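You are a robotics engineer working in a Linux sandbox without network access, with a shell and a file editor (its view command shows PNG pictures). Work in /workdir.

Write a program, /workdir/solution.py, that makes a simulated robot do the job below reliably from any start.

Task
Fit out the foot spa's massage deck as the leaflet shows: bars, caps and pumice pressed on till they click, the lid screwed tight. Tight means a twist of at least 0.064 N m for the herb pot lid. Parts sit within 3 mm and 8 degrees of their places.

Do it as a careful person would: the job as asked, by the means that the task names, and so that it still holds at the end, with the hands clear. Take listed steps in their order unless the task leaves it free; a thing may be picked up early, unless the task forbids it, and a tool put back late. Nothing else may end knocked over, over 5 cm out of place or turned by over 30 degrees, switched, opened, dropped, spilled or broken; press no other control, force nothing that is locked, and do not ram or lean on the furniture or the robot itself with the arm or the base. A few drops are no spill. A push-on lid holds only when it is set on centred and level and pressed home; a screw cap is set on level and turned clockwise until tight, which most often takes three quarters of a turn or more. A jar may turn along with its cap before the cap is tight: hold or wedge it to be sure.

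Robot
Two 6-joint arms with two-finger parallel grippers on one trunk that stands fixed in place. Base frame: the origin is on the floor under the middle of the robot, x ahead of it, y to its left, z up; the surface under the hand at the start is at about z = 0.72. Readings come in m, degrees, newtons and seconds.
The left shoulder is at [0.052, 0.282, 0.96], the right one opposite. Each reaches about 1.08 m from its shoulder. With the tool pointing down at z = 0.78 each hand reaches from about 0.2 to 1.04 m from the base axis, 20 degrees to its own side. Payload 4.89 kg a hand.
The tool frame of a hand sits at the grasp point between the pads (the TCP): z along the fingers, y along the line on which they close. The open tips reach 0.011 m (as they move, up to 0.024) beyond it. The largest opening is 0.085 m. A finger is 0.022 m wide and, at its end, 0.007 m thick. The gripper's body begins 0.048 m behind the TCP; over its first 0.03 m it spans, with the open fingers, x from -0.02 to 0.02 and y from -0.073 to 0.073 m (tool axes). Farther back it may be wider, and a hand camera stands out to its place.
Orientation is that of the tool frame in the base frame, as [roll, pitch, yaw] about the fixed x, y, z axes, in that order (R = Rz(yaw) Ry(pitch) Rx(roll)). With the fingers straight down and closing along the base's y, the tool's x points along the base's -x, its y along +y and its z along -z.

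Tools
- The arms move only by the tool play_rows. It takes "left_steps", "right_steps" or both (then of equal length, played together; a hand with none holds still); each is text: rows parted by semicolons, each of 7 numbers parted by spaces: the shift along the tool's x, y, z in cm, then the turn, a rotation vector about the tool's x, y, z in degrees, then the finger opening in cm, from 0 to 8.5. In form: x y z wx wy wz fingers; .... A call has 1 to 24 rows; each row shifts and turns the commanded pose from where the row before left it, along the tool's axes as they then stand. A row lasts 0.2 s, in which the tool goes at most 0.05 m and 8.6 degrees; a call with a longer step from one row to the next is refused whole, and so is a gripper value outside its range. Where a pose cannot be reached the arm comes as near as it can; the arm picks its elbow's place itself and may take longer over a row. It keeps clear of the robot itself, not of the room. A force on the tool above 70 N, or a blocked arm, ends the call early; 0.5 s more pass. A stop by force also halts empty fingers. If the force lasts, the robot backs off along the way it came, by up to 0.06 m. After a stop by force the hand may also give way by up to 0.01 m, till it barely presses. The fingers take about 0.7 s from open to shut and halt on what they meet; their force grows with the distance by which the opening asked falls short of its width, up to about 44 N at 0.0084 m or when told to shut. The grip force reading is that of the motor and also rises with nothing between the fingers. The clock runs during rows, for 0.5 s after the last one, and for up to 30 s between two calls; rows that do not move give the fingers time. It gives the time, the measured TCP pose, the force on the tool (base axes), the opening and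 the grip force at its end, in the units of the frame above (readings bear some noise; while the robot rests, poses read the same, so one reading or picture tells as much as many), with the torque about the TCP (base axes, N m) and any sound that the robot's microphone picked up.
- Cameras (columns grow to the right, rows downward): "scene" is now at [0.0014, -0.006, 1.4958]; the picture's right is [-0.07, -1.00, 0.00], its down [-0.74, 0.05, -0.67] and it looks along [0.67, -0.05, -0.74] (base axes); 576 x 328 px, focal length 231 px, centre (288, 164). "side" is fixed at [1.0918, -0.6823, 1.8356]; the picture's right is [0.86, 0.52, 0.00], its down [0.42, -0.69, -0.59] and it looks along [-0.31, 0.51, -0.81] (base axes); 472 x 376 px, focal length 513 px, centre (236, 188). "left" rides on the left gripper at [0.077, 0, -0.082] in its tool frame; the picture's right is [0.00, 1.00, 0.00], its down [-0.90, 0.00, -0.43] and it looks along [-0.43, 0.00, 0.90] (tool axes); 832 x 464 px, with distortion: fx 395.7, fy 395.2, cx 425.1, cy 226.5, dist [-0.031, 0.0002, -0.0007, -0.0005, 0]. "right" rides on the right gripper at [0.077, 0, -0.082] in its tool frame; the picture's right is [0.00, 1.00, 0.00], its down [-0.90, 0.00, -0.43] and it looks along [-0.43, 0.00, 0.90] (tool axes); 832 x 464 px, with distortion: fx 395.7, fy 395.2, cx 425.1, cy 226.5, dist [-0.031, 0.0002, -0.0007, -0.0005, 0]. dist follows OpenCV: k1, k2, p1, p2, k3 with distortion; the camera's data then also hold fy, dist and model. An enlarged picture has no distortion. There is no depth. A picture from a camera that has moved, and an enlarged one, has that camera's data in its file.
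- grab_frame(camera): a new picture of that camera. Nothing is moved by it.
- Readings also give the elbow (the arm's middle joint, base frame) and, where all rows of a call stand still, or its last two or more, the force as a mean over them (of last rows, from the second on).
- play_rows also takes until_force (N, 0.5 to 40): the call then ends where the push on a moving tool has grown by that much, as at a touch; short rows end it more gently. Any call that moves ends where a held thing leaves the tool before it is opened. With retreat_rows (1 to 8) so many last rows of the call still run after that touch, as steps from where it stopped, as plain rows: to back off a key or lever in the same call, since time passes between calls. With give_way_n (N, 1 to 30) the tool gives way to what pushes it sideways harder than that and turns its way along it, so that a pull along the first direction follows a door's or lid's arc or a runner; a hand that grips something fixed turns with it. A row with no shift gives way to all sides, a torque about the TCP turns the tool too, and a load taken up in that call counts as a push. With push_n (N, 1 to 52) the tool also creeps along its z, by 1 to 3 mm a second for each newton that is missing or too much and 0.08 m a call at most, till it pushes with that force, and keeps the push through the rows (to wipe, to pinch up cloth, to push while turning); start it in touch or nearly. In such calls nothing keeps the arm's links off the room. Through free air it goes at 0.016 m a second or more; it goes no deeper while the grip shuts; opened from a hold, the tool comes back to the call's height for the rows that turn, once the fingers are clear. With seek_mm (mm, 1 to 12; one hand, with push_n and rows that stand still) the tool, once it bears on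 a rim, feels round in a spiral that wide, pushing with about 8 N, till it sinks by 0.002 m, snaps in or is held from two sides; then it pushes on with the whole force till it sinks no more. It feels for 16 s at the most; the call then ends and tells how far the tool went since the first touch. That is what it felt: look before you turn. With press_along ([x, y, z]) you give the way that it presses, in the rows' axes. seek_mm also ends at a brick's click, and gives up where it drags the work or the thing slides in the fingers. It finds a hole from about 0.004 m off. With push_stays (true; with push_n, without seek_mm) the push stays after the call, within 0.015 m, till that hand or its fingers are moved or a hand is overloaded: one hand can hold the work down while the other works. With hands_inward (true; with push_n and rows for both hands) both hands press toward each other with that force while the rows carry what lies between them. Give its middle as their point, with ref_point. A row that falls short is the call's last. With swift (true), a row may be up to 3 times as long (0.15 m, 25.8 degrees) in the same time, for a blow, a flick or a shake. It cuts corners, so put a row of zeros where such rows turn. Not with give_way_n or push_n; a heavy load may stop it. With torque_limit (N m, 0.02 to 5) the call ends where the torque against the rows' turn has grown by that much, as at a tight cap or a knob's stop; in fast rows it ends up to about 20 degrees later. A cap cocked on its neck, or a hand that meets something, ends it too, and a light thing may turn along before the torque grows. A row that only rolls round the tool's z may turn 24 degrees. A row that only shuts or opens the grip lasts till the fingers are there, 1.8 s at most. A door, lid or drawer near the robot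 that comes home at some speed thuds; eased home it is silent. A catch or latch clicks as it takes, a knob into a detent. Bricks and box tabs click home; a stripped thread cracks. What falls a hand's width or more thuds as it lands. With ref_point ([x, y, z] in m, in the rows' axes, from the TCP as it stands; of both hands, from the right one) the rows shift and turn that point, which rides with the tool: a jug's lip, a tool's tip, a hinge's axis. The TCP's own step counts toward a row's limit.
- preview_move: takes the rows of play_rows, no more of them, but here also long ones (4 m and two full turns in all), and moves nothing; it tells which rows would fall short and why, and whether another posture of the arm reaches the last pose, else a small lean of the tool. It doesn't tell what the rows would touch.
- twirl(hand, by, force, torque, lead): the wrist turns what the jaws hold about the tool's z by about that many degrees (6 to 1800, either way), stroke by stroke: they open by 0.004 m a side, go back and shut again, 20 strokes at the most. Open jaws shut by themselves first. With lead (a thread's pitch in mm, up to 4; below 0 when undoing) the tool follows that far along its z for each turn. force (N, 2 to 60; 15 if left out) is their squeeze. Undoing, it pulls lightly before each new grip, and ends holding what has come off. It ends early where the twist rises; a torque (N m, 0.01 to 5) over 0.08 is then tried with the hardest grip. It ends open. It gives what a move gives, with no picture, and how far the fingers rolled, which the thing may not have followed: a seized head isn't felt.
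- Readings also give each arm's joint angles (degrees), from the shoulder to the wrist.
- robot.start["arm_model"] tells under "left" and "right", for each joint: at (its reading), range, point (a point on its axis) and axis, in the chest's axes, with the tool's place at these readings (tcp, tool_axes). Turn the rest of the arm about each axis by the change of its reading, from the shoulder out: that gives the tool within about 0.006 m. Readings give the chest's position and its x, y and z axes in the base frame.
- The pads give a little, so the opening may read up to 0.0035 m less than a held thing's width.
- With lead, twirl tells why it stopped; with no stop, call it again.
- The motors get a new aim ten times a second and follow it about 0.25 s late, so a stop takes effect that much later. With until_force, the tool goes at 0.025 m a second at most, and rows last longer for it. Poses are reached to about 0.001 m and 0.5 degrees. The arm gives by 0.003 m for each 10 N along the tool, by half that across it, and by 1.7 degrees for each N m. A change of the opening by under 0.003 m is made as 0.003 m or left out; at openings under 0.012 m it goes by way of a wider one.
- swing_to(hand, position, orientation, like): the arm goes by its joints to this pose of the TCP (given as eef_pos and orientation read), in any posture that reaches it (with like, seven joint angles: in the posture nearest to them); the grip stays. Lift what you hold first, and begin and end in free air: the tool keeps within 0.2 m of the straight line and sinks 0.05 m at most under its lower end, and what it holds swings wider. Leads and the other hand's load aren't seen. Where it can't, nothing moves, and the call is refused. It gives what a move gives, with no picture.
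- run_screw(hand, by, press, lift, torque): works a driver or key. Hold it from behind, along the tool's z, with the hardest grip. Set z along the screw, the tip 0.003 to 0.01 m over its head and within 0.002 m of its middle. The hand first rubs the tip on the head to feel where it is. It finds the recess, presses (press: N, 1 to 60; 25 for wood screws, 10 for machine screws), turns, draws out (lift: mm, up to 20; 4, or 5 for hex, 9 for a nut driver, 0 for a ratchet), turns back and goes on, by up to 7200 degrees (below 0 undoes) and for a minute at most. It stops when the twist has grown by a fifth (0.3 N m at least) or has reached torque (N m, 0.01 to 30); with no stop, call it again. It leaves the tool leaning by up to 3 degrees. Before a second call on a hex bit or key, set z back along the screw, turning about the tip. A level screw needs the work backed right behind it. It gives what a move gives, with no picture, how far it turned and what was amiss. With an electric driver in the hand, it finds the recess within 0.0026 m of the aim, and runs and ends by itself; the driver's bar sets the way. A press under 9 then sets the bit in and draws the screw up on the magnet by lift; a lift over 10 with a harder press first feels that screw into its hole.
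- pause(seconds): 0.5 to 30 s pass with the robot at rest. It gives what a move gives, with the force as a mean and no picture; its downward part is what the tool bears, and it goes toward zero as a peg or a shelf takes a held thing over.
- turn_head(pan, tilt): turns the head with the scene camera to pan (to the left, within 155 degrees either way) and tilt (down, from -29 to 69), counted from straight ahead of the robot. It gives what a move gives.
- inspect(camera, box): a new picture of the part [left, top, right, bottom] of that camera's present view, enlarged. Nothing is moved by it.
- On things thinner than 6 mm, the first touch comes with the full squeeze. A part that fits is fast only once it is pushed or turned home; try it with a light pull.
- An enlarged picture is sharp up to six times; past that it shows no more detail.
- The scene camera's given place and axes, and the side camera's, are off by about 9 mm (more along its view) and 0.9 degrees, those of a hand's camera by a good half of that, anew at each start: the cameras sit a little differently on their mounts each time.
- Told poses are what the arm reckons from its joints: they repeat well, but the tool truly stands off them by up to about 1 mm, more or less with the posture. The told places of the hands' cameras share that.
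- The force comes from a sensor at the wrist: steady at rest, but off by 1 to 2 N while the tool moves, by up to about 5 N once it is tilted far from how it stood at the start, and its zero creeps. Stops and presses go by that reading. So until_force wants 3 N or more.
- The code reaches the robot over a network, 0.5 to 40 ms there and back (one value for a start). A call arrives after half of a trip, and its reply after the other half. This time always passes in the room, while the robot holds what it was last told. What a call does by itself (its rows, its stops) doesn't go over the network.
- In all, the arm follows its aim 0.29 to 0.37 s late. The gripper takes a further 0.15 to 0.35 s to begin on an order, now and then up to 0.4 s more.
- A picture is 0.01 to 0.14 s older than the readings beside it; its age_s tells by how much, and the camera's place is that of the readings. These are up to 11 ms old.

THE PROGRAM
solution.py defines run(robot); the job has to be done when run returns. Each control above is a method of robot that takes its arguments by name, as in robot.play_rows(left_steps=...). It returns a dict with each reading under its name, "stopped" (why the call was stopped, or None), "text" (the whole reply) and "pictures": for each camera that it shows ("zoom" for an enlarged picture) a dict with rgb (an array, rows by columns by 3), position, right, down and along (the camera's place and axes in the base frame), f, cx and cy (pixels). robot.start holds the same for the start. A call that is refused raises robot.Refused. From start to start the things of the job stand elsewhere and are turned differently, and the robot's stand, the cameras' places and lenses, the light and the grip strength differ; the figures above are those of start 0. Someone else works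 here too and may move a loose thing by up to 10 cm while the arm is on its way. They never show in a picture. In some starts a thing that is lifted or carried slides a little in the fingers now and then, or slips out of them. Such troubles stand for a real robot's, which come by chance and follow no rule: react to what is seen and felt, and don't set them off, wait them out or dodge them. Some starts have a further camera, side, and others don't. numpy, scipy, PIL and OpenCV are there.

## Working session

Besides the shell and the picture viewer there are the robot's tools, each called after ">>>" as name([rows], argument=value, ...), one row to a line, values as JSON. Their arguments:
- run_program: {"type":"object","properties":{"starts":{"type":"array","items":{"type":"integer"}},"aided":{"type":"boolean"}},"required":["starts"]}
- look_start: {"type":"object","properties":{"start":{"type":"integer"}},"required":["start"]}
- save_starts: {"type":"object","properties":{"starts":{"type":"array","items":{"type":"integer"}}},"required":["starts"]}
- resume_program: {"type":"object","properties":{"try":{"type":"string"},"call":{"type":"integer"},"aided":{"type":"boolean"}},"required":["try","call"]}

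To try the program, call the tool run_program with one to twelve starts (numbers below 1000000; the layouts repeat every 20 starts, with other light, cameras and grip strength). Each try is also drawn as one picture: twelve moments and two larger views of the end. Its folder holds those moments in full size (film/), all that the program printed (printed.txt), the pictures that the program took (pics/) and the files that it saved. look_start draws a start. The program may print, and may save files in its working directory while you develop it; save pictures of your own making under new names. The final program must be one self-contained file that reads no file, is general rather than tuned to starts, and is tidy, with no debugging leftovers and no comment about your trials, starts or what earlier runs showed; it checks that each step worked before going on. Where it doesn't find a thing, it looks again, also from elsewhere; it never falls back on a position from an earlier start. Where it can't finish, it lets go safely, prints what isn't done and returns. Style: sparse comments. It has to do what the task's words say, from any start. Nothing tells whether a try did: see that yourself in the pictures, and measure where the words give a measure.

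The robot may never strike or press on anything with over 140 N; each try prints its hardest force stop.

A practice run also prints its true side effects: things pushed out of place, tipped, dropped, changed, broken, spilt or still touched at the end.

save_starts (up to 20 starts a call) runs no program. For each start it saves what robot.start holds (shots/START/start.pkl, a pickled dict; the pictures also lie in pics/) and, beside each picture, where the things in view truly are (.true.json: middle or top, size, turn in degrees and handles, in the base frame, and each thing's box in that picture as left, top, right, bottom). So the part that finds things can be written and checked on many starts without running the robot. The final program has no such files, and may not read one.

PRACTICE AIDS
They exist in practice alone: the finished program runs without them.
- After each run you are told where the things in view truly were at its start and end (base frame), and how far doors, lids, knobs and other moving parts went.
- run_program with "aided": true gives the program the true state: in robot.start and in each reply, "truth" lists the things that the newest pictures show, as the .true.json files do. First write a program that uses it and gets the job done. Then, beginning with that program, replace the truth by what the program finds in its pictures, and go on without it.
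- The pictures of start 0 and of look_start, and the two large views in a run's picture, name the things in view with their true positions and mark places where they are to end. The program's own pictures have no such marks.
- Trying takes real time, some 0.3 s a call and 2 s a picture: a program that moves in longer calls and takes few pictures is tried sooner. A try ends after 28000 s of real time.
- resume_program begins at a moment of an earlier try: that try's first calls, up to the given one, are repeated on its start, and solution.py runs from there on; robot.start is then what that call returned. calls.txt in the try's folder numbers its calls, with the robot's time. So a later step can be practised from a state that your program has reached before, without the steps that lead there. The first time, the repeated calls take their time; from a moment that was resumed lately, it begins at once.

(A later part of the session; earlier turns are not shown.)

View /workdir/pics/all_scene.png

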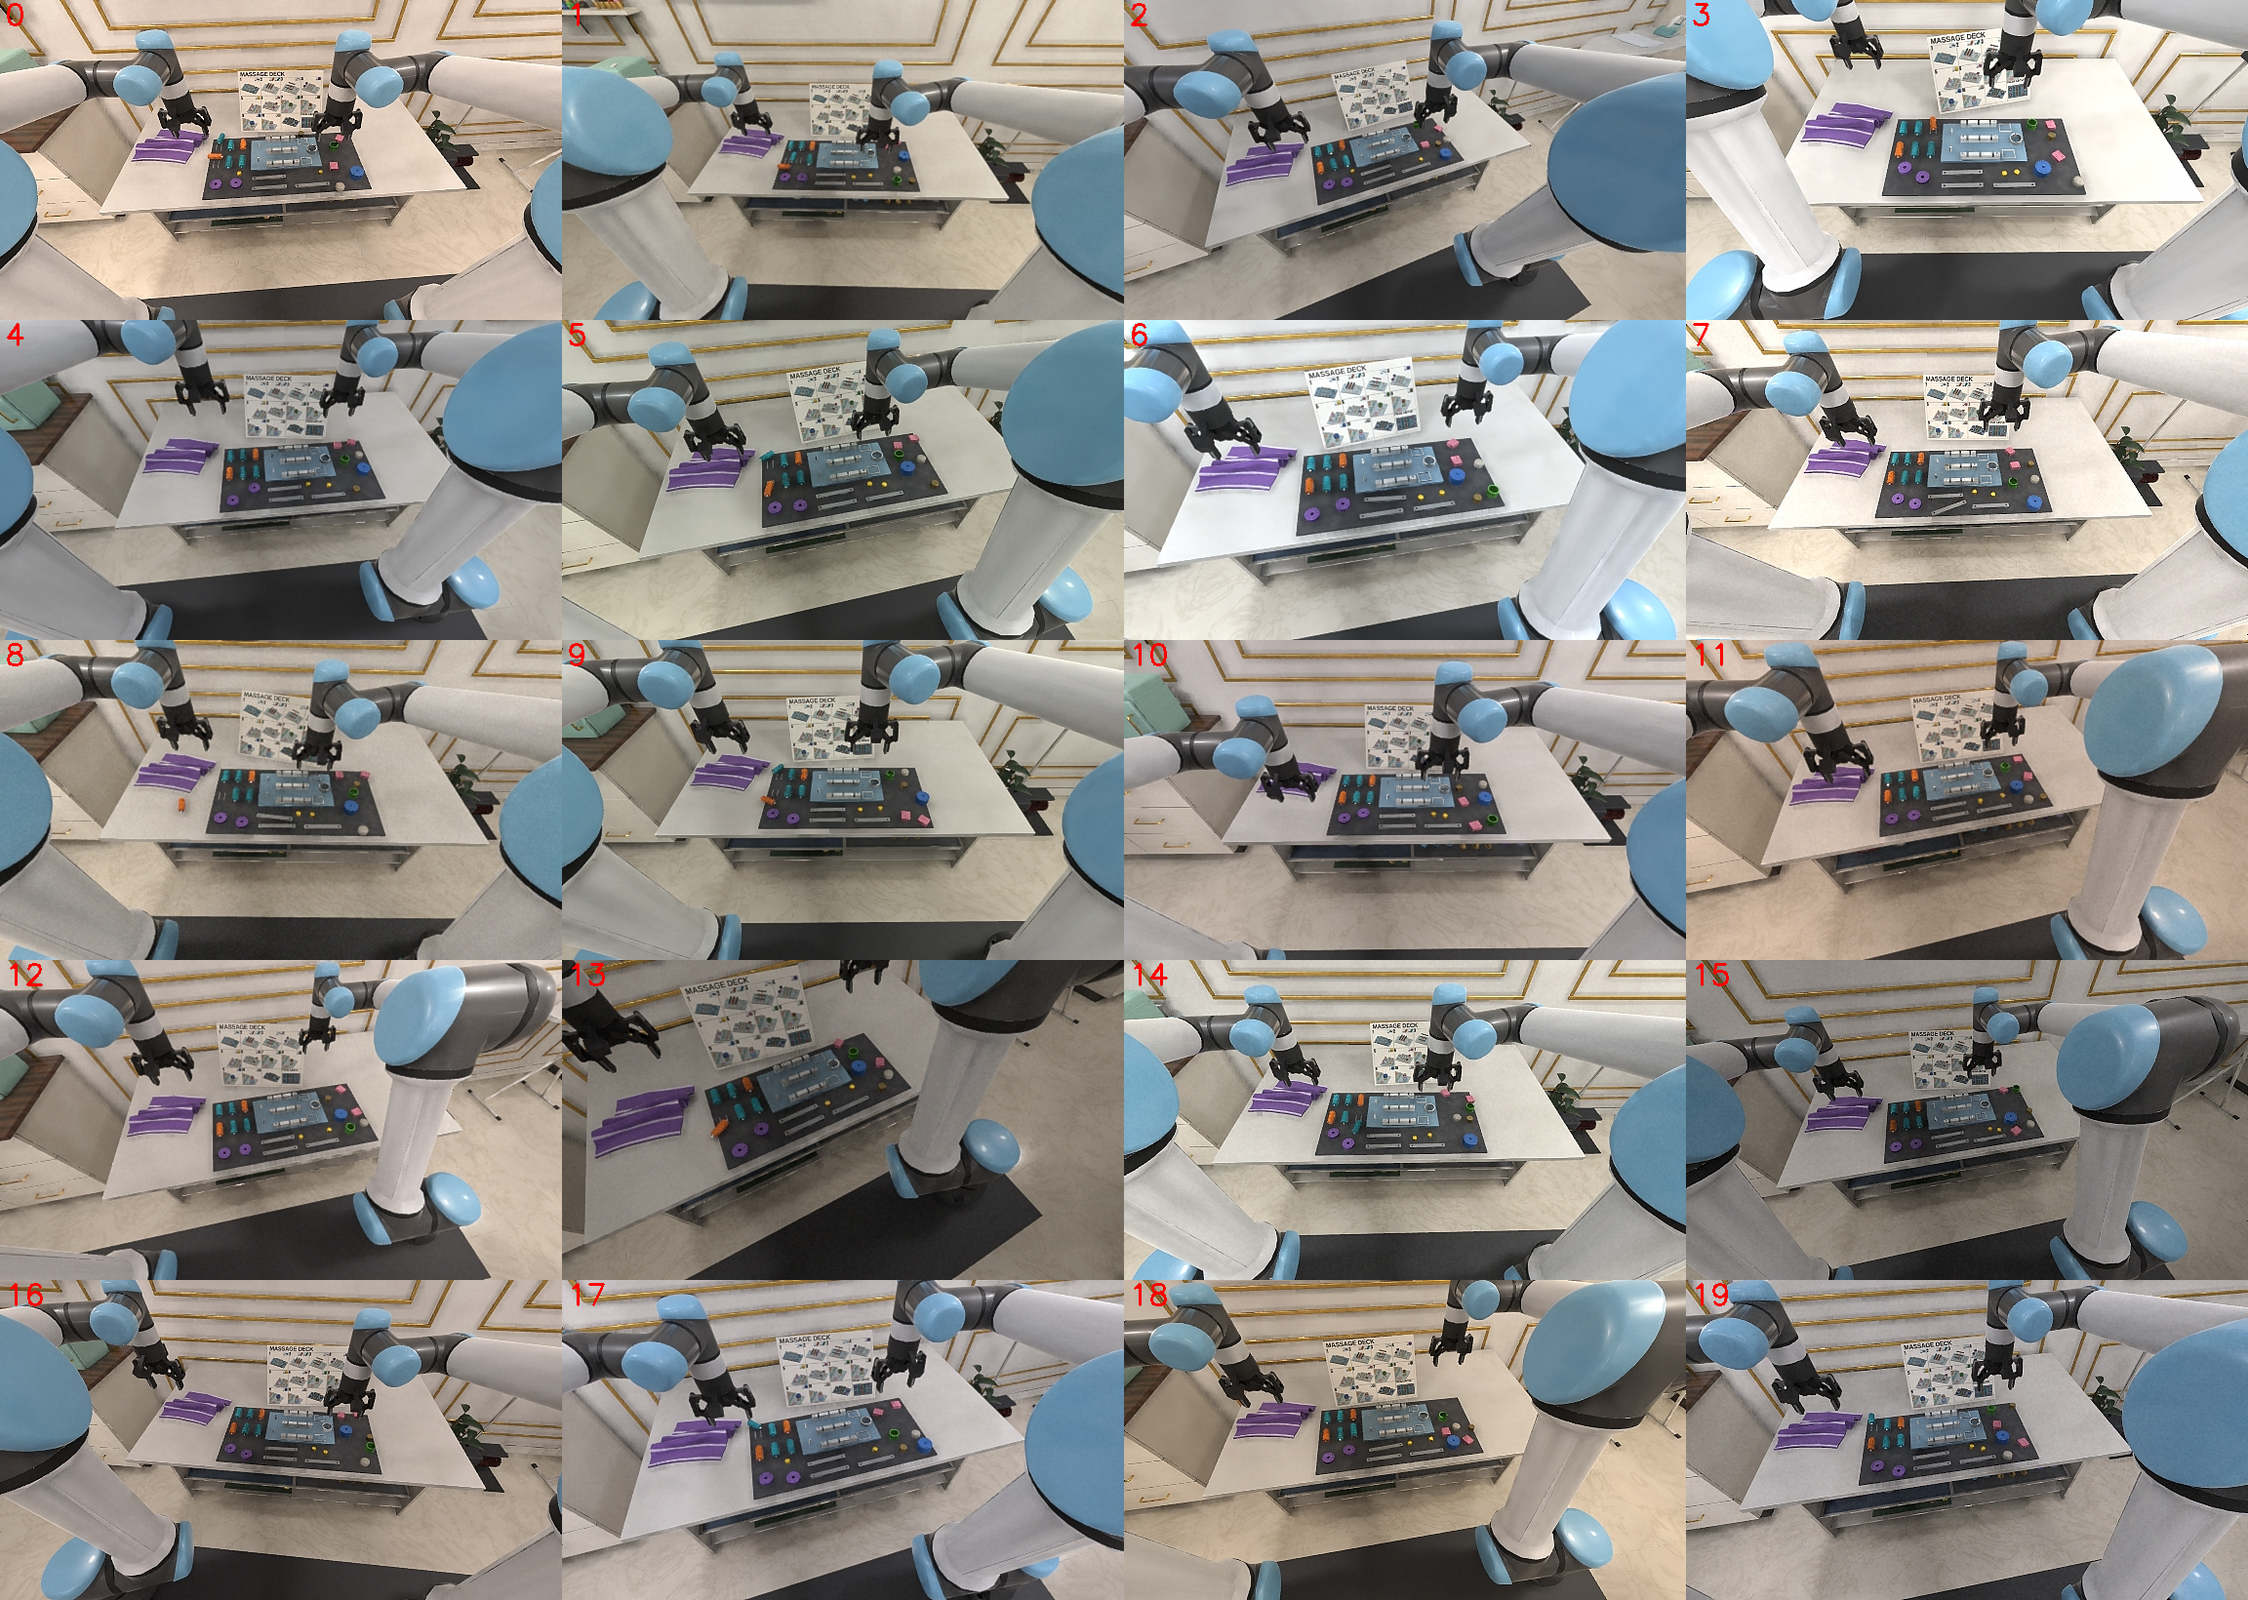

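View /workdir/pics/all_side.png

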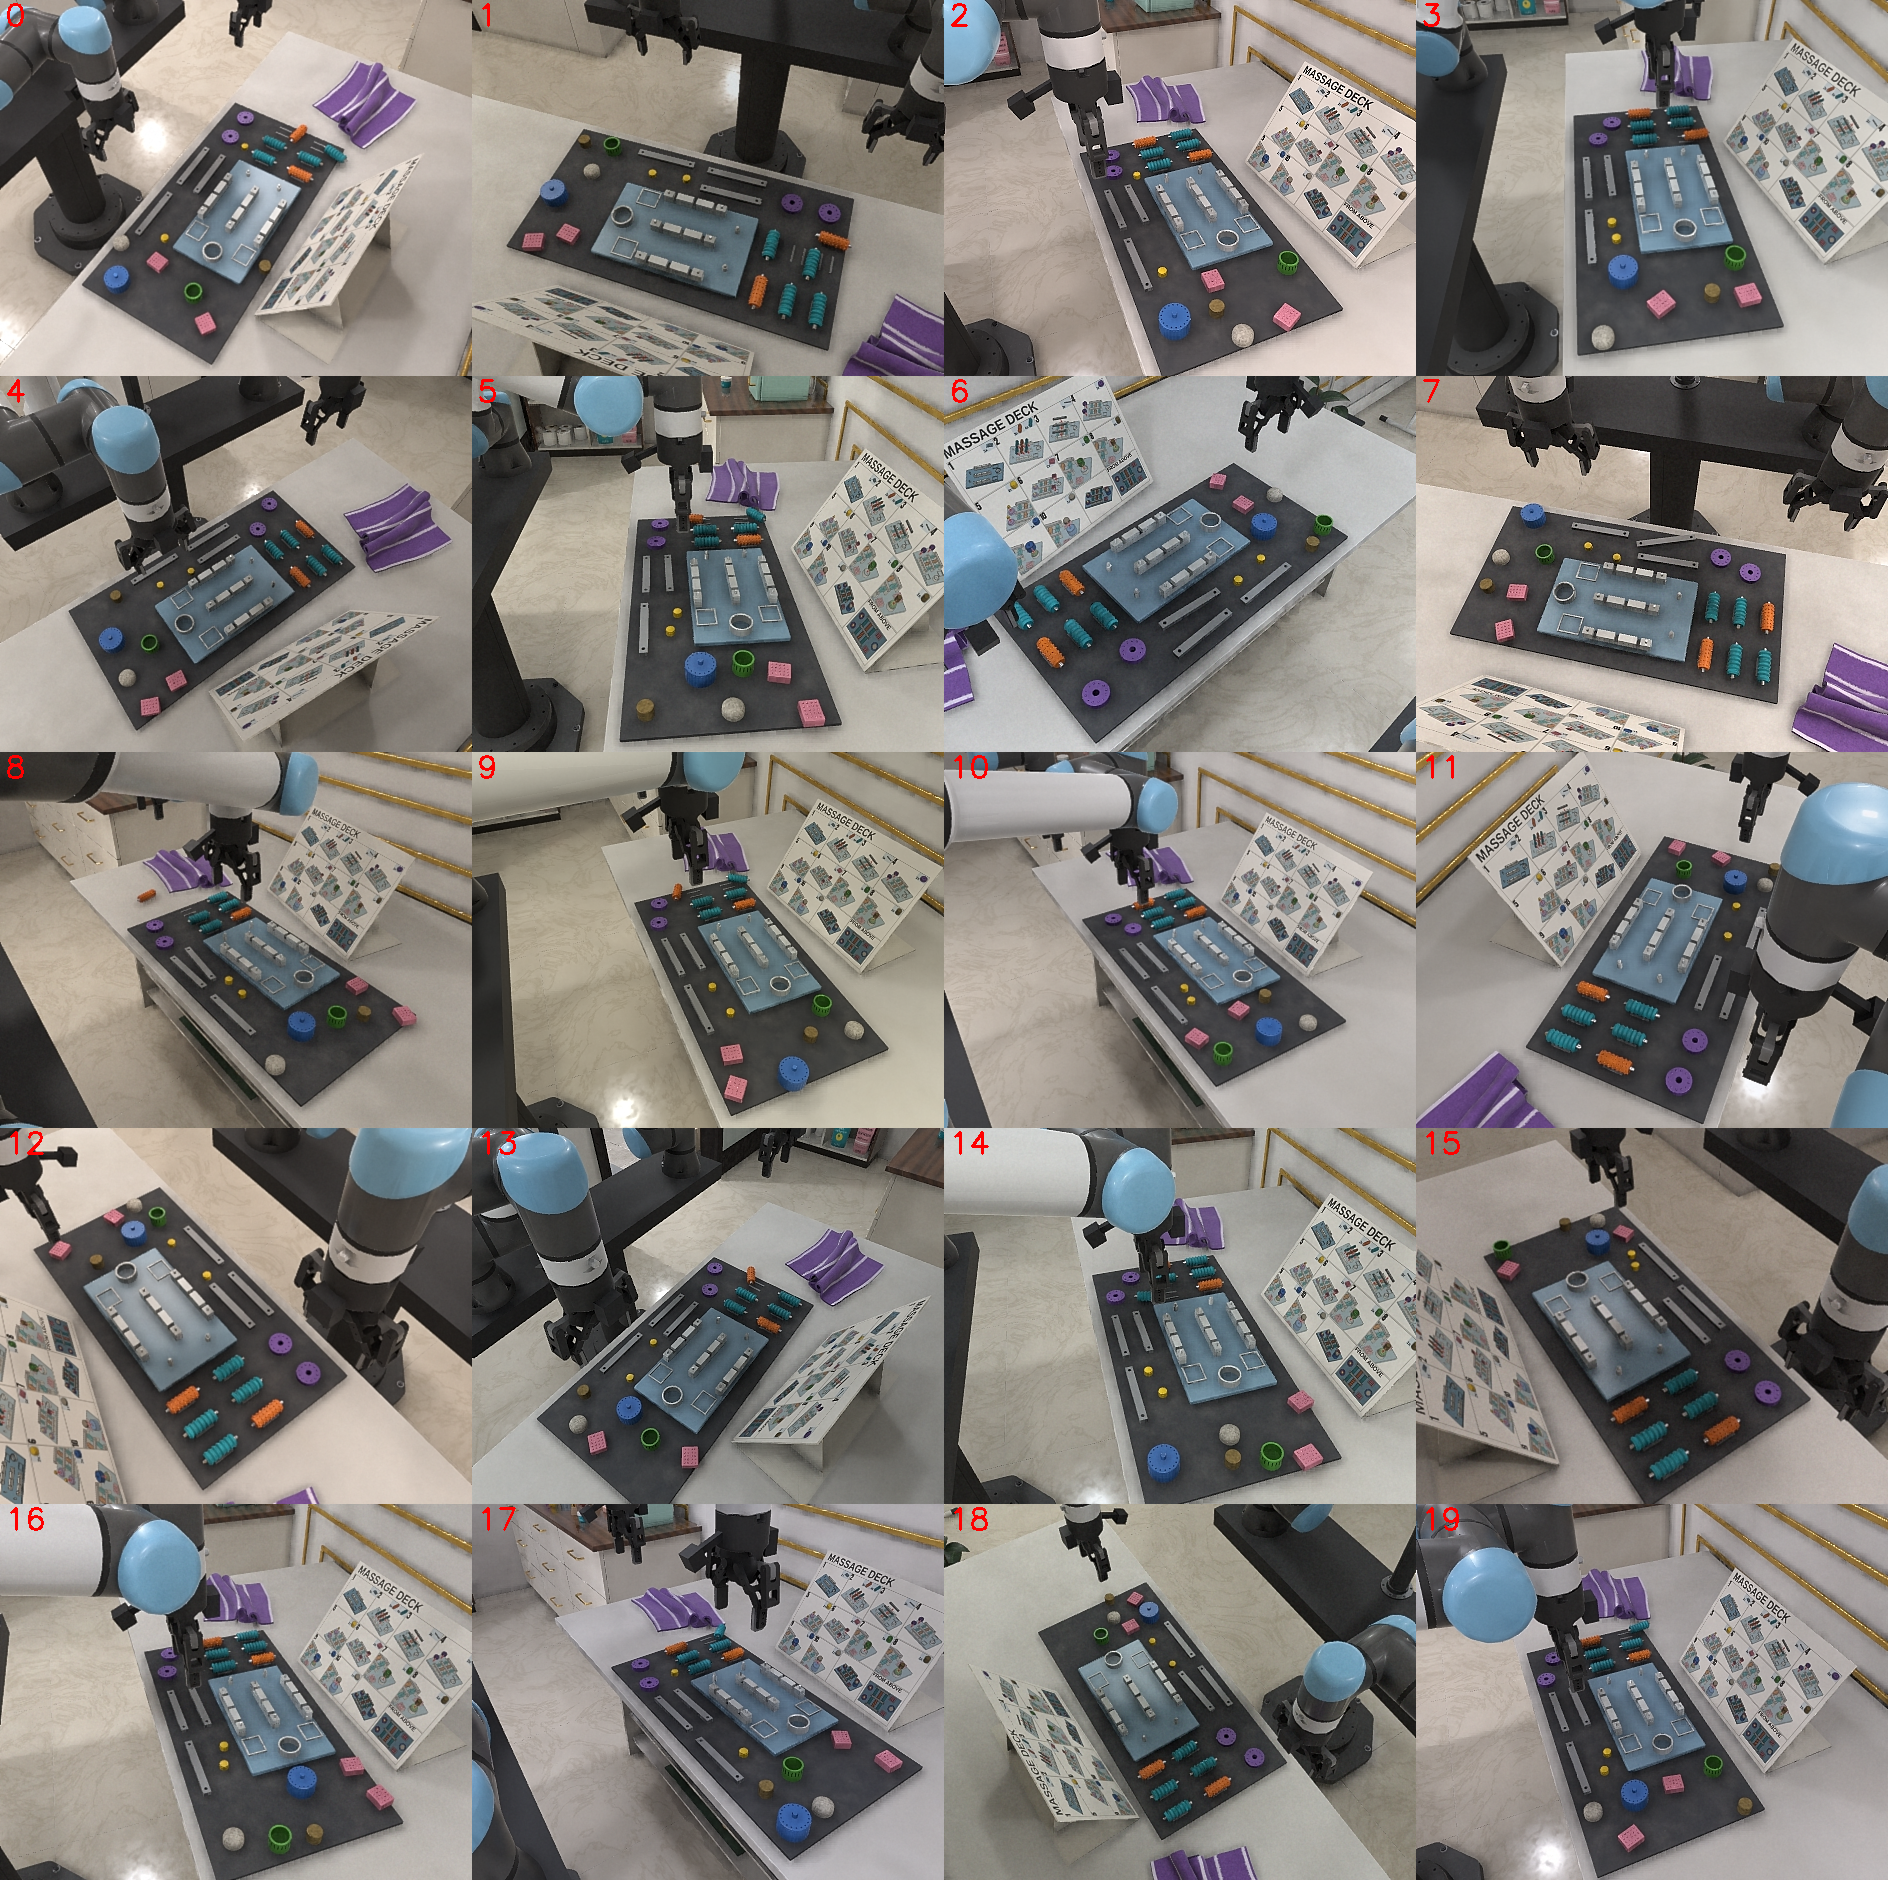

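View /workdir/pics/all_right.png

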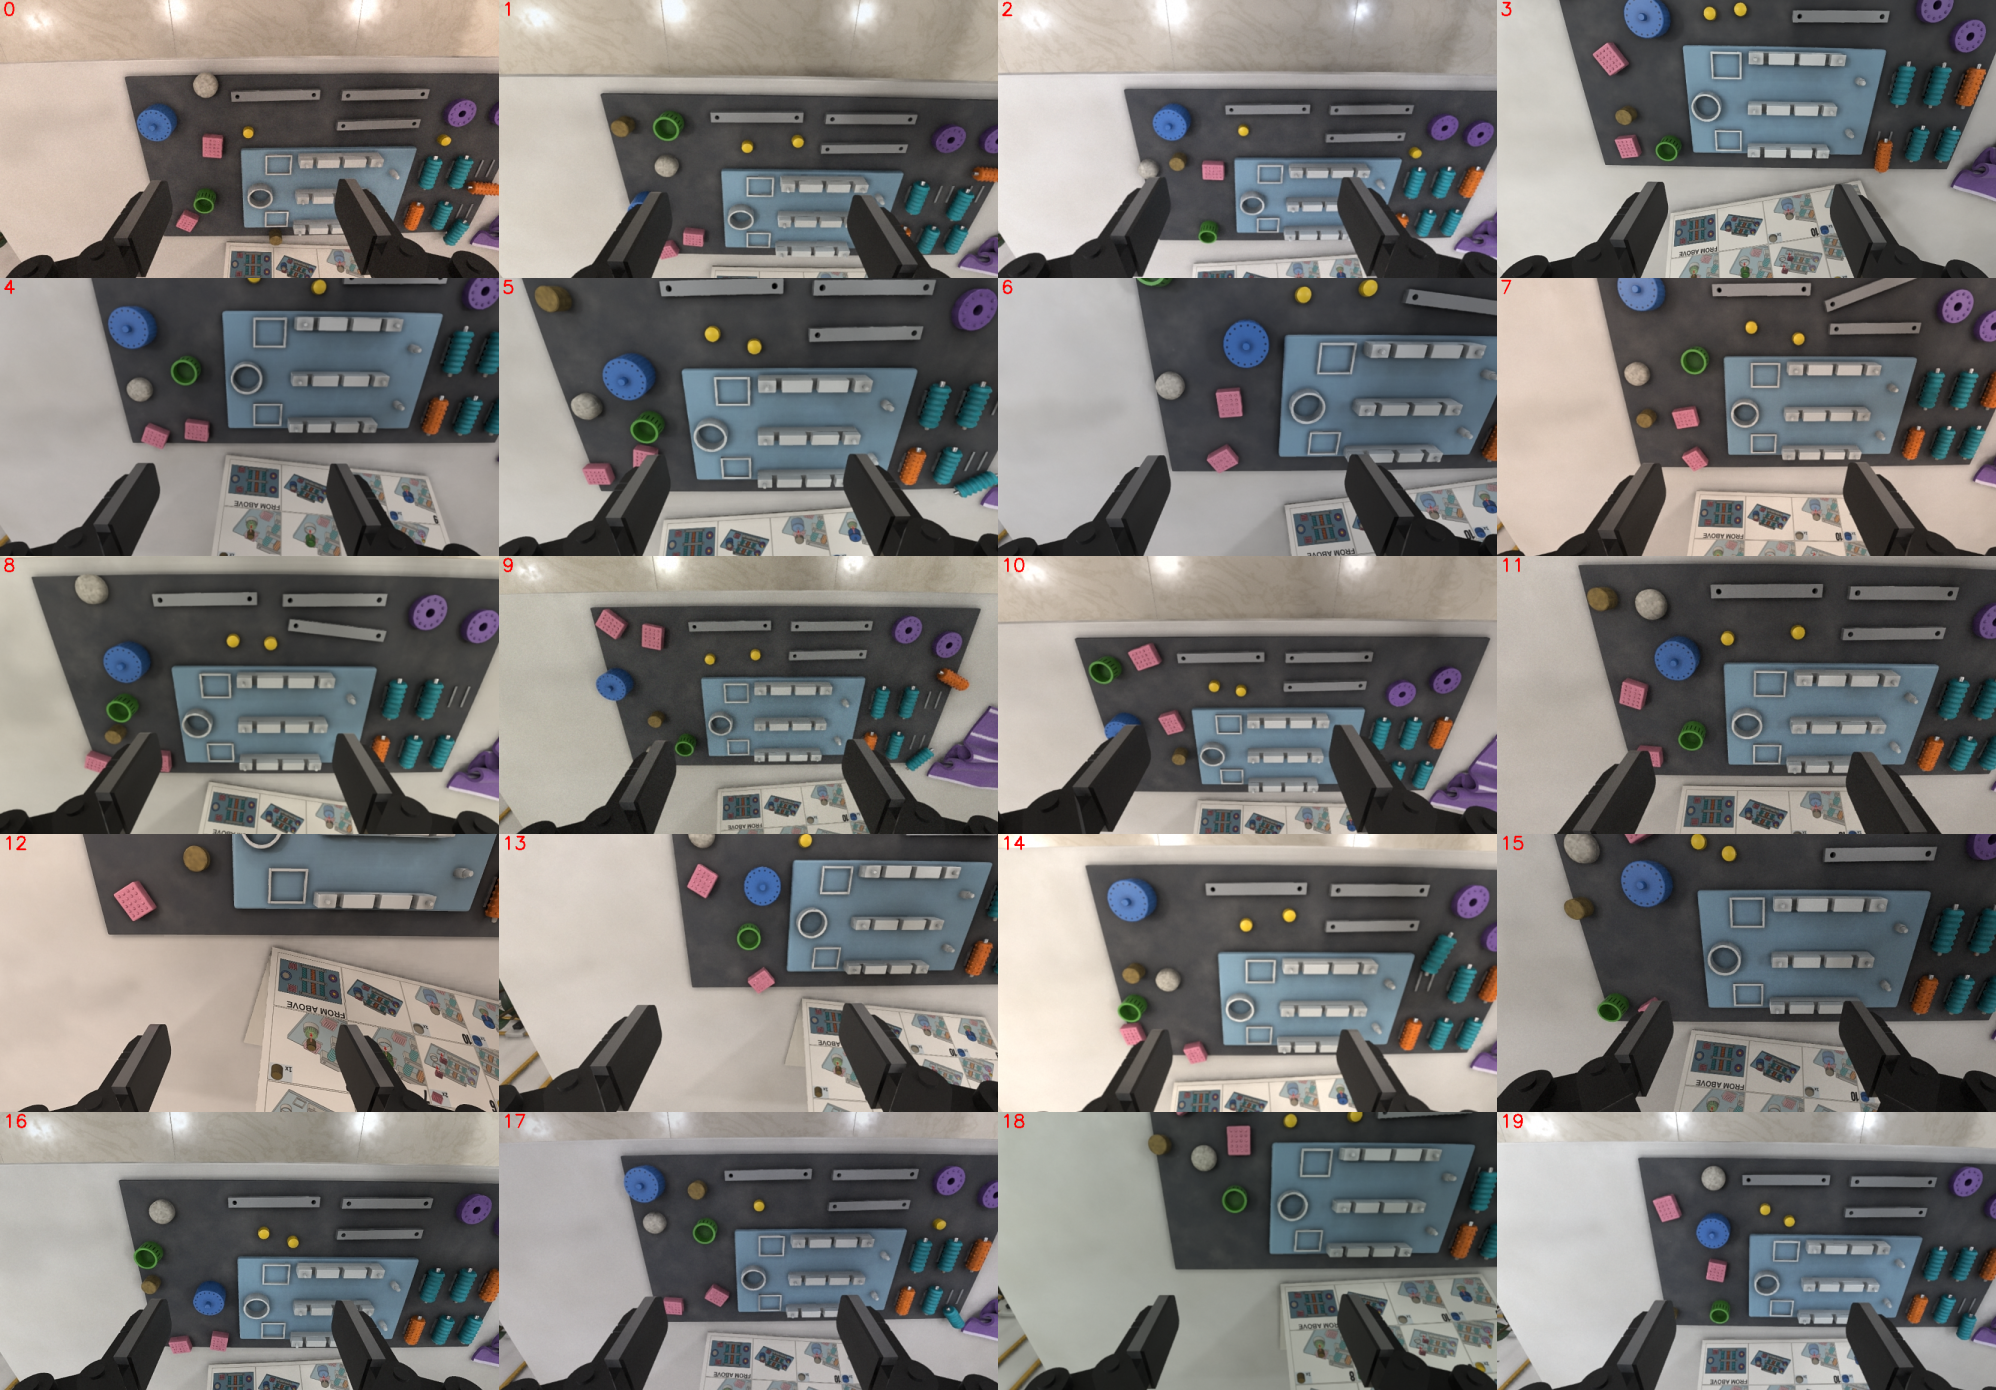

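View /workdir/pics/all_left.png

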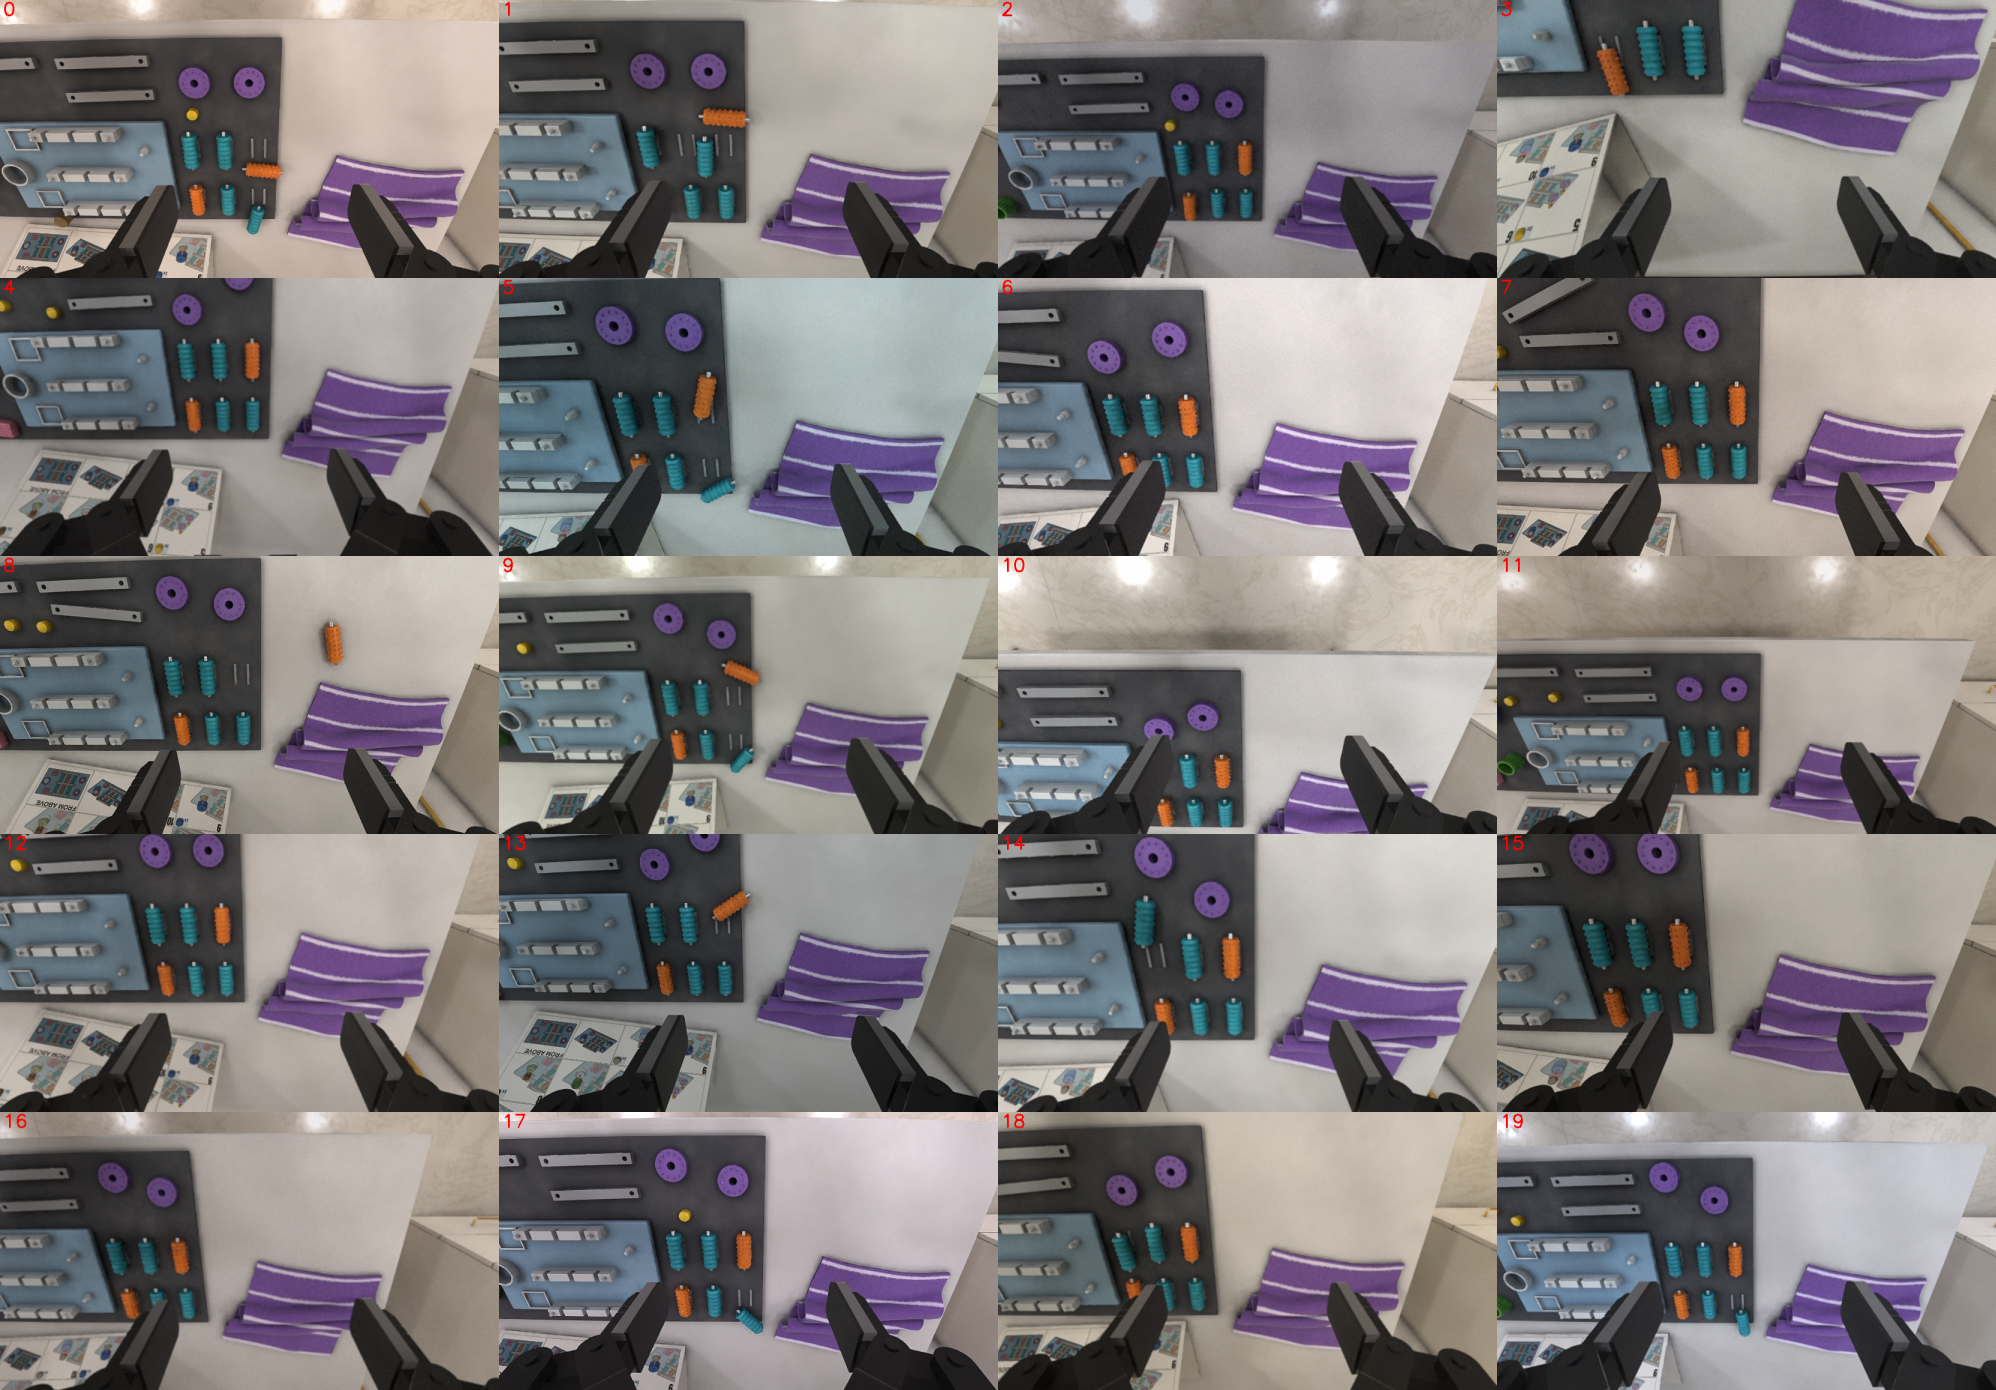

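```bash
cd /workdir; python3 -c "
import json,glob,pickle
for s in range(20):
    T={}
    for f in glob.glob(f'shots/{s}/pics/*.true.json'):
        for t in json.load(open(f))['things']:
            T[(t['name'],tuple(t.get('centre',t.get('top'))))]=t
    d=pickle.load(open(f'shots/{s}/start.pkl','rb'))
    print(s,d['left_eef_pos'],d['right_eef_pos'],d['left_orientation'],d['right_orientation'],d['chest position'])
    if s<2:
      for k in sorted(T): t=T[k]; print('   ',k,t['size'],t['yaw'],t['tilt'],t['foot_top_z'],{a:b for a,b in t.items() if a not in('name','centre','size','yaw','tilt','foot_top_z','box')})
    else:
      print('   ',sorted(set(k[0] for k in T)), len(T))
"
```

```text
0 [0.5781, 0.2548, 1.0262] [0.5238, -0.1995, 1.0267] [-180.0, 0.1, -179.9] [180.0, 0.0, 180.0] [0.0, -0.0, 0.9601]
    ('disc cap', (0.638, 0.145, 0.735)) [0.018, 0.018, 0.014] -136.0 0 [0.728, 0.742] {}
    ('heel disc', (0.585, 0.155, 0.734)) [0.048, 0.048, 0.013] -89.0 0 [0.728, 0.741] {}
    ('heel disc', (0.585, 0.24, 0.734)) [0.048, 0.048, 0.013] -83.0 0 [0.728, 0.741] {}
    ('herb basket', (0.762, -0.3, 0.743)) [0.039, 0.039, 0.03] -83.0 0 [0.728, 0.758] {}
    ('keeper bar', (0.552, -0.165, 0.733)) [0.144, 0.016, 0.01] -89.0 0 [0.728, 0.738] {}
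    ('keeper bar', (0.552, 0.015, 0.733)) [0.144, 0.016, 0.01] -89.0 0 [0.728, 0.738] {}
    ('keeper bar', (0.605, 0.015, 0.733)) [0.144, 0.016, 0.01] -89.0 0 [0.728, 0.738] {}
    ('pressed herb block', (0.869, -0.157, 0.74)) [0.028, 0.028, 0.024] -87.0 0 [0.728, 0.752] {}
    ('ribbed roller', (0.705, 0.135, 0.741)) [0.026, 0.077, 0.026] -90.0 0 [0.728, 0.753] {}
    ('ribbed roller', (0.705, 0.195, 0.741)) [0.026, 0.077, 0.026] -90.0 0 [0.728, 0.753] {}
    ('ribbed roller', (0.815, 0.195, 0.741)) [0.026, 0.077, 0.026] -90.0 0 [0.728, 0.753] {}
    ('ribbed roller', (0.868, 0.248, 0.741)) [0.026, 0.077, 0.026] -102.0 0 [0.728, 0.753] {}
    ('studded roller', (0.746, 0.263, 0.741)) [0.026, 0.077, 0.026] 173.0 0 [0.728, 0.753] {}
    ('studded roller', (0.815, 0.135, 0.741)) [0.026, 0.077, 0.026] -90.0 0 [0.728, 0.753] {}
    ('toe pad', (0.643, -0.275, 0.736)) [0.04, 0.034, 0.017] 174.0 0 [0.728, 0.745] {}
    ('toe pad', (0.823, -0.345, 0.736)) [0.04, 0.034, 0.017] -32.0 0 [0.728, 0.745] {}
1 [0.6505, 0.3549, 0.9961] [0.5483, -0.116, 1.0083] [180.0, 0.1, 180.0] [-180.0, 0.0, -180.0] [-0.0, 0.0, 0.9602]
    ('disc cap', (0.644, -0.047, 0.735)) [0.018, 0.018, 0.014] -137.0 0 [0.728, 0.742] {}
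    ('heel disc', (0.635, 0.205, 0.734)) [0.048, 0.048, 0.013] -89.0 0 [0.728, 0.741] {}
    ('heel disc', (0.635, 0.29, 0.734)) [0.048, 0.048, 0.013] -83.0 0 [0.728, 0.741] {}
    ('herb basket', (0.615, -0.252, 0.743)) [0.039, 0.039, 0.03] 105.0 0 [0.728, 0.758] {}
    ('keeper bar', (0.602, -0.115, 0.733)) [0.144, 0.016, 0.01] -89.0 0 [0.728, 0.738] {}
    ('keeper bar', (0.602, 0.065, 0.733)) [0.144, 0.016, 0.01] -89.0 0 [0.728, 0.738] {}
    ('keeper bar', (0.655, 0.065, 0.733)) [0.144, 0.016, 0.01] -89.0 0 [0.728, 0.738] {}
    ('pressed herb block', (0.619, -0.327, 0.74)) [0.028, 0.028, 0.024] -29.0 0 [0.728, 0.752] {}
    ('ribbed roller', (0.755, 0.185, 0.741)) [0.026, 0.077, 0.026] -90.0 0 [0.728, 0.753] {}
    ('ribbed roller', (0.772, 0.275, 0.741)) [0.026, 0.077, 0.026] -93.0 0 [0.728, 0.753] {}
    ('ribbed roller', (0.865, 0.245, 0.741)) [0.026, 0.077, 0.026] -90.0 0 [0.728, 0.753] {}
    ('ribbed roller', (0.865, 0.305, 0.741)) [0.026, 0.077, 0.026] -90.0 0 [0.728, 0.753] {}
    ('studded roller', (0.703, 0.31, 0.741)) [0.026, 0.077, 0.026] -4.0 0 [0.728, 0.753] {}
    ('studded roller', (0.865, 0.185, 0.741)) [0.026, 0.077, 0.026] -90.0 0 [0.728, 0.753] {}
    ('toe pad', (0.866, -0.239, 0.736)) [0.04, 0.034, 0.017] 83.0 0 [0.728, 0.745] {}
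    ('toe pad', (0.906, -0.301, 0.736)) [0.04, 0.034, 0.017] 110.0 0 [0.728, 0.745] {}
2 [0.5469, 0.1232, 1.0508] [0.4941, -0.341, 1.0385] [-180.0, 0.0, 180.0] [-180.0, 0.0, 180.0] [-0.0001, -0.0001, 0.96]
    ['disc cap', 'heel disc', 'herb basket', 'keeper bar', 'pressed herb block', 'ribbed roller', 'studded roller', 'toe pad'] 16
3 [0.706, 0.334, 0.9982] [0.548, -0.1177, 1.0448] [-179.9, 0.0, 179.9] [-180.0, 0.0, 180.0] [0.0, -0.0, 0.9598]
    ['disc cap', 'heel disc', 'herb basket', 'keeper bar', 'pressed herb block', 'ribbed roller', 'studded roller', 'toe pad'] 16
4 [0.5886, 0.1562, 1.0803] [0.6156, -0.2842, 1.0233] [-179.9, 0.0, 180.0] [-180.0, 0.0, 180.0] [-0.0001, 0.0, 0.9599]
    ['disc cap', 'heel disc', 'herb basket', 'keeper bar', 'pressed herb block', 'ribbed roller', 'studded roller', 'toe pad'] 16
5 [0.5761, 0.2295, 0.9878] [0.5871, -0.2265, 0.9708] [180.0, 0.1, -179.8] [-180.0, 0.0, -180.0] [0.0, 0.0002, 0.96]
    ['disc cap', 'heel disc', 'herb basket', 'keeper bar', 'pressed herb block', 'ribbed roller', 'studded roller', 'toe pad'] 16
6 [0.562, 0.3095, 1.0095] [0.6313, -0.3145, 0.9781] [-179.9, 0.1, -179.9] [-180.0, 0.0, -179.9] [0.0001, -0.0001, 0.9601]
    ['disc cap', 'heel disc', 'herb basket', 'keeper bar', 'pressed herb block', 'ribbed roller', 'studded roller', 'toe pad'] 16
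7 [0.5367, 0.3256, 1.0096] [0.545, -0.1298, 1.05] [-179.9, 0.0, 179.9] [-179.9, -0.1, 180.0] [0.0001, 0.0001, 0.9599]
    ['disc cap', 'heel disc', 'herb basket', 'keeper bar', 'pressed herb block', 'ribbed roller', 'studded roller', 'toe pad'] 16
8 [0.5844, 0.2833, 1.0477] [0.552, -0.0993, 1.005] [180.0, 0.0, 180.0] [180.0, 0.0, 180.0] [0.0001, 0.0001, 0.9602]
    ['disc cap', 'heel disc', 'herb basket', 'keeper bar', 'pressed herb block', 'ribbed roller', 'studded roller', 'toe pad'] 16
9 [0.5764, 0.3487, 1.0645] [0.5555, -0.0733, 1.0795] [180.0, 0.0, 180.0] [180.0, 0.0, 180.0] [0.0001, -0.0002, 0.9601]
    ['disc cap', 'heel disc', 'herb basket', 'keeper bar', 'pressed herb block', 'ribbed roller', 'studded roller', 'toe pad'] 16
10 [0.5221, 0.3095, 0.98] [0.5479, -0.1169, 1.0373] [-180.0, 0.1, 180.0] [180.0, 0.0, 180.0] [-0.0002, 0.0, 0.9598]
    ['disc cap', 'heel disc', 'herb basket', 'keeper bar', 'pressed herb block', 'ribbed roller', 'studded roller', 'toe pad'] 16
11 [0.5311, 0.1798, 1.062] [0.6621, -0.2834, 1.0008] [-180.0, 0.0, 179.9] [180.0, -0.1, 180.0] [0.0, -0.0, 0.9601]
    ['disc cap', 'heel disc', 'herb basket', 'keeper bar', 'pressed herb block', 'ribbed roller', 'studded roller', 'toe pad'] 16
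12 [0.5179, 0.2139, 1.0759] [0.7103, -0.2996, 0.9752] [180.0, 0.0, -179.9] [-180.0, 0.0, -179.9] [0.0, -0.0, 0.9601]
    ['disc cap', 'heel disc', 'herb basket', 'keeper bar', 'pressed herb block', 'ribbed roller', 'studded roller', 'toe pad'] 16
13 [0.5747, 0.1744, 1.0751] [0.6147, -0.4393, 1.059] [180.0, 0.0, -180.0] [180.0, 0.0, -180.0] [-0.0001, 0.0002, 0.9598]
    ['disc cap', 'heel disc', 'herb basket', 'keeper bar', 'pressed herb block', 'ribbed roller', 'studded roller', 'toe pad'] 16
14 [0.601, 0.3352, 0.9883] [0.5475, -0.1205, 1.0111] [180.0, 0.0, -180.0] [180.0, 0.0, -180.0] [0.0001, 0.0001, 0.9599]
    ['disc cap', 'heel disc', 'herb basket', 'keeper bar', 'pressed herb block', 'ribbed roller', 'studded roller', 'toe pad'] 16
15 [0.6662, 0.3095, 0.9778] [0.6807, -0.1973, 0.9875] [180.0, 0.0, -180.0] [180.0, 0.0, -180.0] [-0.0, 0.0001, 0.96]
    ['disc cap', 'heel disc', 'herb basket', 'keeper bar', 'pressed herb block', 'ribbed roller', 'studded roller', 'toe pad'] 16
16 [0.58, 0.4487, 1.0598] [0.5419, -0.1459, 1.0187] [180.0, -0.1, -179.9] [-180.0, 0.0, 179.9] [0.0002, -0.0001, 0.96]
    ['disc cap', 'heel disc', 'herb basket', 'keeper bar', 'pressed herb block', 'ribbed roller', 'studded roller', 'toe pad'] 16
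17 [0.5478, 0.1187, 1.025] [0.5182, -0.3418, 1.0633] [-180.0, 0.0, -179.9] [180.0, 0.1, 179.9] [-0.0001, -0.0001, 0.96]
    ['disc cap', 'heel disc', 'herb basket', 'keeper bar', 'pressed herb block', 'ribbed roller', 'studded roller', 'toe pad'] 16
18 [0.5615, 0.311, 1.0304] [0.6727, -0.3025, 1.0457] [180.0, 0.0, -180.0] [180.0, 0.1, -179.9] [-0.0001, -0.0001, 0.9599]
    ['disc cap', 'heel disc', 'herb basket', 'keeper bar', 'pressed herb block', 'ribbed roller', 'studded roller', 'toe pad'] 16
19 [0.6026, 0.29, 1.0668] [0.6163, -0.2136, 1.06] [-180.0, 0.1, 180.0] [-180.0, 0.1, -180.0] [-0.0, 0.0, 0.9598]
    ['disc cap', 'heel disc', 'herb basket', 'keeper bar', 'pressed herb block', 'ribbed roller', 'studded roller', 'toe pad'] 16
```

```bash
mkdir -p /workdir/dev; cd /workdir; cat > dev/base.py <<'EOF'
import numpy as np, cv2, pickle
from scipy.spatial.transform import Rotation as Rot

def down(yaw=0.0, pitch=0.0):
    return (Rot.from_euler('z', yaw, degrees=True) * Rot.from_euler('y', -pitch, degrees=True)).as_matrix() @ np.diag([-1., 1, -1])

class Bot:
    def __init__(s, robot):
        s.r = robot; s.last = robot.start; s.open = {'left': 8.5, 'right': 8.5}
    def pose(s, h):
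        return np.array(s.last[h + '_eef_pos'], float), Rot.from_euler('xyz', s.last[h + '_orientation'], degrees=True).as_matrix()
    def rows(s, h, p, R, step=0.045, ang=8.0):
        p0, R0 = s.pose(h)
        rv = Rot.from_matrix(R0.T @ R).as_rotvec()
        n = max(1, int(np.ceil(max(np.linalg.norm(p - p0) / step, np.degrees(np.linalg.norm(rv)) / ang))))
        out = []
        for i in range(n):
            Ri = R0 @ Rot.from_rotvec(rv * i / n).as_matrix()
            out.append(list(Ri.T @ (np.array(p) - p0) / n * 100) + list(np.degrees(rv) / n) + [s.open[h]])
        return out
    def play(s, h, rows, **kw):
        for i in range(0, len(rows), 24):
            t = '; '.join(' '.join('%.4f' % v for v in r) for r in rows[i:i + 24])
            s.last = s.r.play_rows(**{h + '_steps': t}, **kw)
            if s.last['stopped']: print('stopped', s.last['stopped']); break
        return s.last
    def move(s, h, p, R, **kw):
        return s.play(h, s.rows(h, np.array(p, float), R), **kw)
EOF
cat dev/base.py > solution.py; cat >> solution.py <<'EOF'

def run(robot):
    b = Bot(robot)
    r = b.move('left', [0.55, 0.45, 1.05], down())
    print(r['text']); print(r.keys(), r.get('pictures', {}).keys())
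    r = b.move('right', [0.55, -0.45, 1.05], down())
    r = robot.inspect(camera='scene', box=[235, 60, 340, 145])
    print(r['text']); print(r.keys()); print({k: (v.shape if k == 'rgb' else v) for k, v in r['pictures']['zoom'].items()})
    b.move('right', [0.78, -0.05, 1.02], down(0, 20))
    r = robot.grab_frame(camera='right')
    print(r['text'])
    for box in [[216, 0, 616, 230], [216, 150, 616, 380]]:
        r = robot.inspect(camera='right', box=box)
        print({k: (v.shape if k == 'rgb' else v) for k, v in r['pictures']['zoom'].items()})
    b.move('right', [0.76, -0.07, 0.88], down(0, 0))
    r = robot.grab_frame(camera='right')
    b.move('right', [0.76, -0.07, 0.88], down(0, -25))
    r = robot.grab_frame(camera='right')
    r = robot.inspect(camera='right', box=[300, 100, 440, 180])
    print({k: (v.shape if k == 'rgb' else v) for k, v in r['pictures']['zoom'].items()})
    r = robot.inspect(camera='right', box=[0, 0, 832, 464])
    print({k: (v.shape if k == 'rgb' else v) for k, v in r['pictures']['zoom'].items()})
    r = robot.inspect(camera='right', box=[300, 100, 500, 300])
    print({k: (v.shape if k == 'rgb' else v) for k, v in r['pictures']['zoom'].items()})
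EOF
```

```text
(no output)
```

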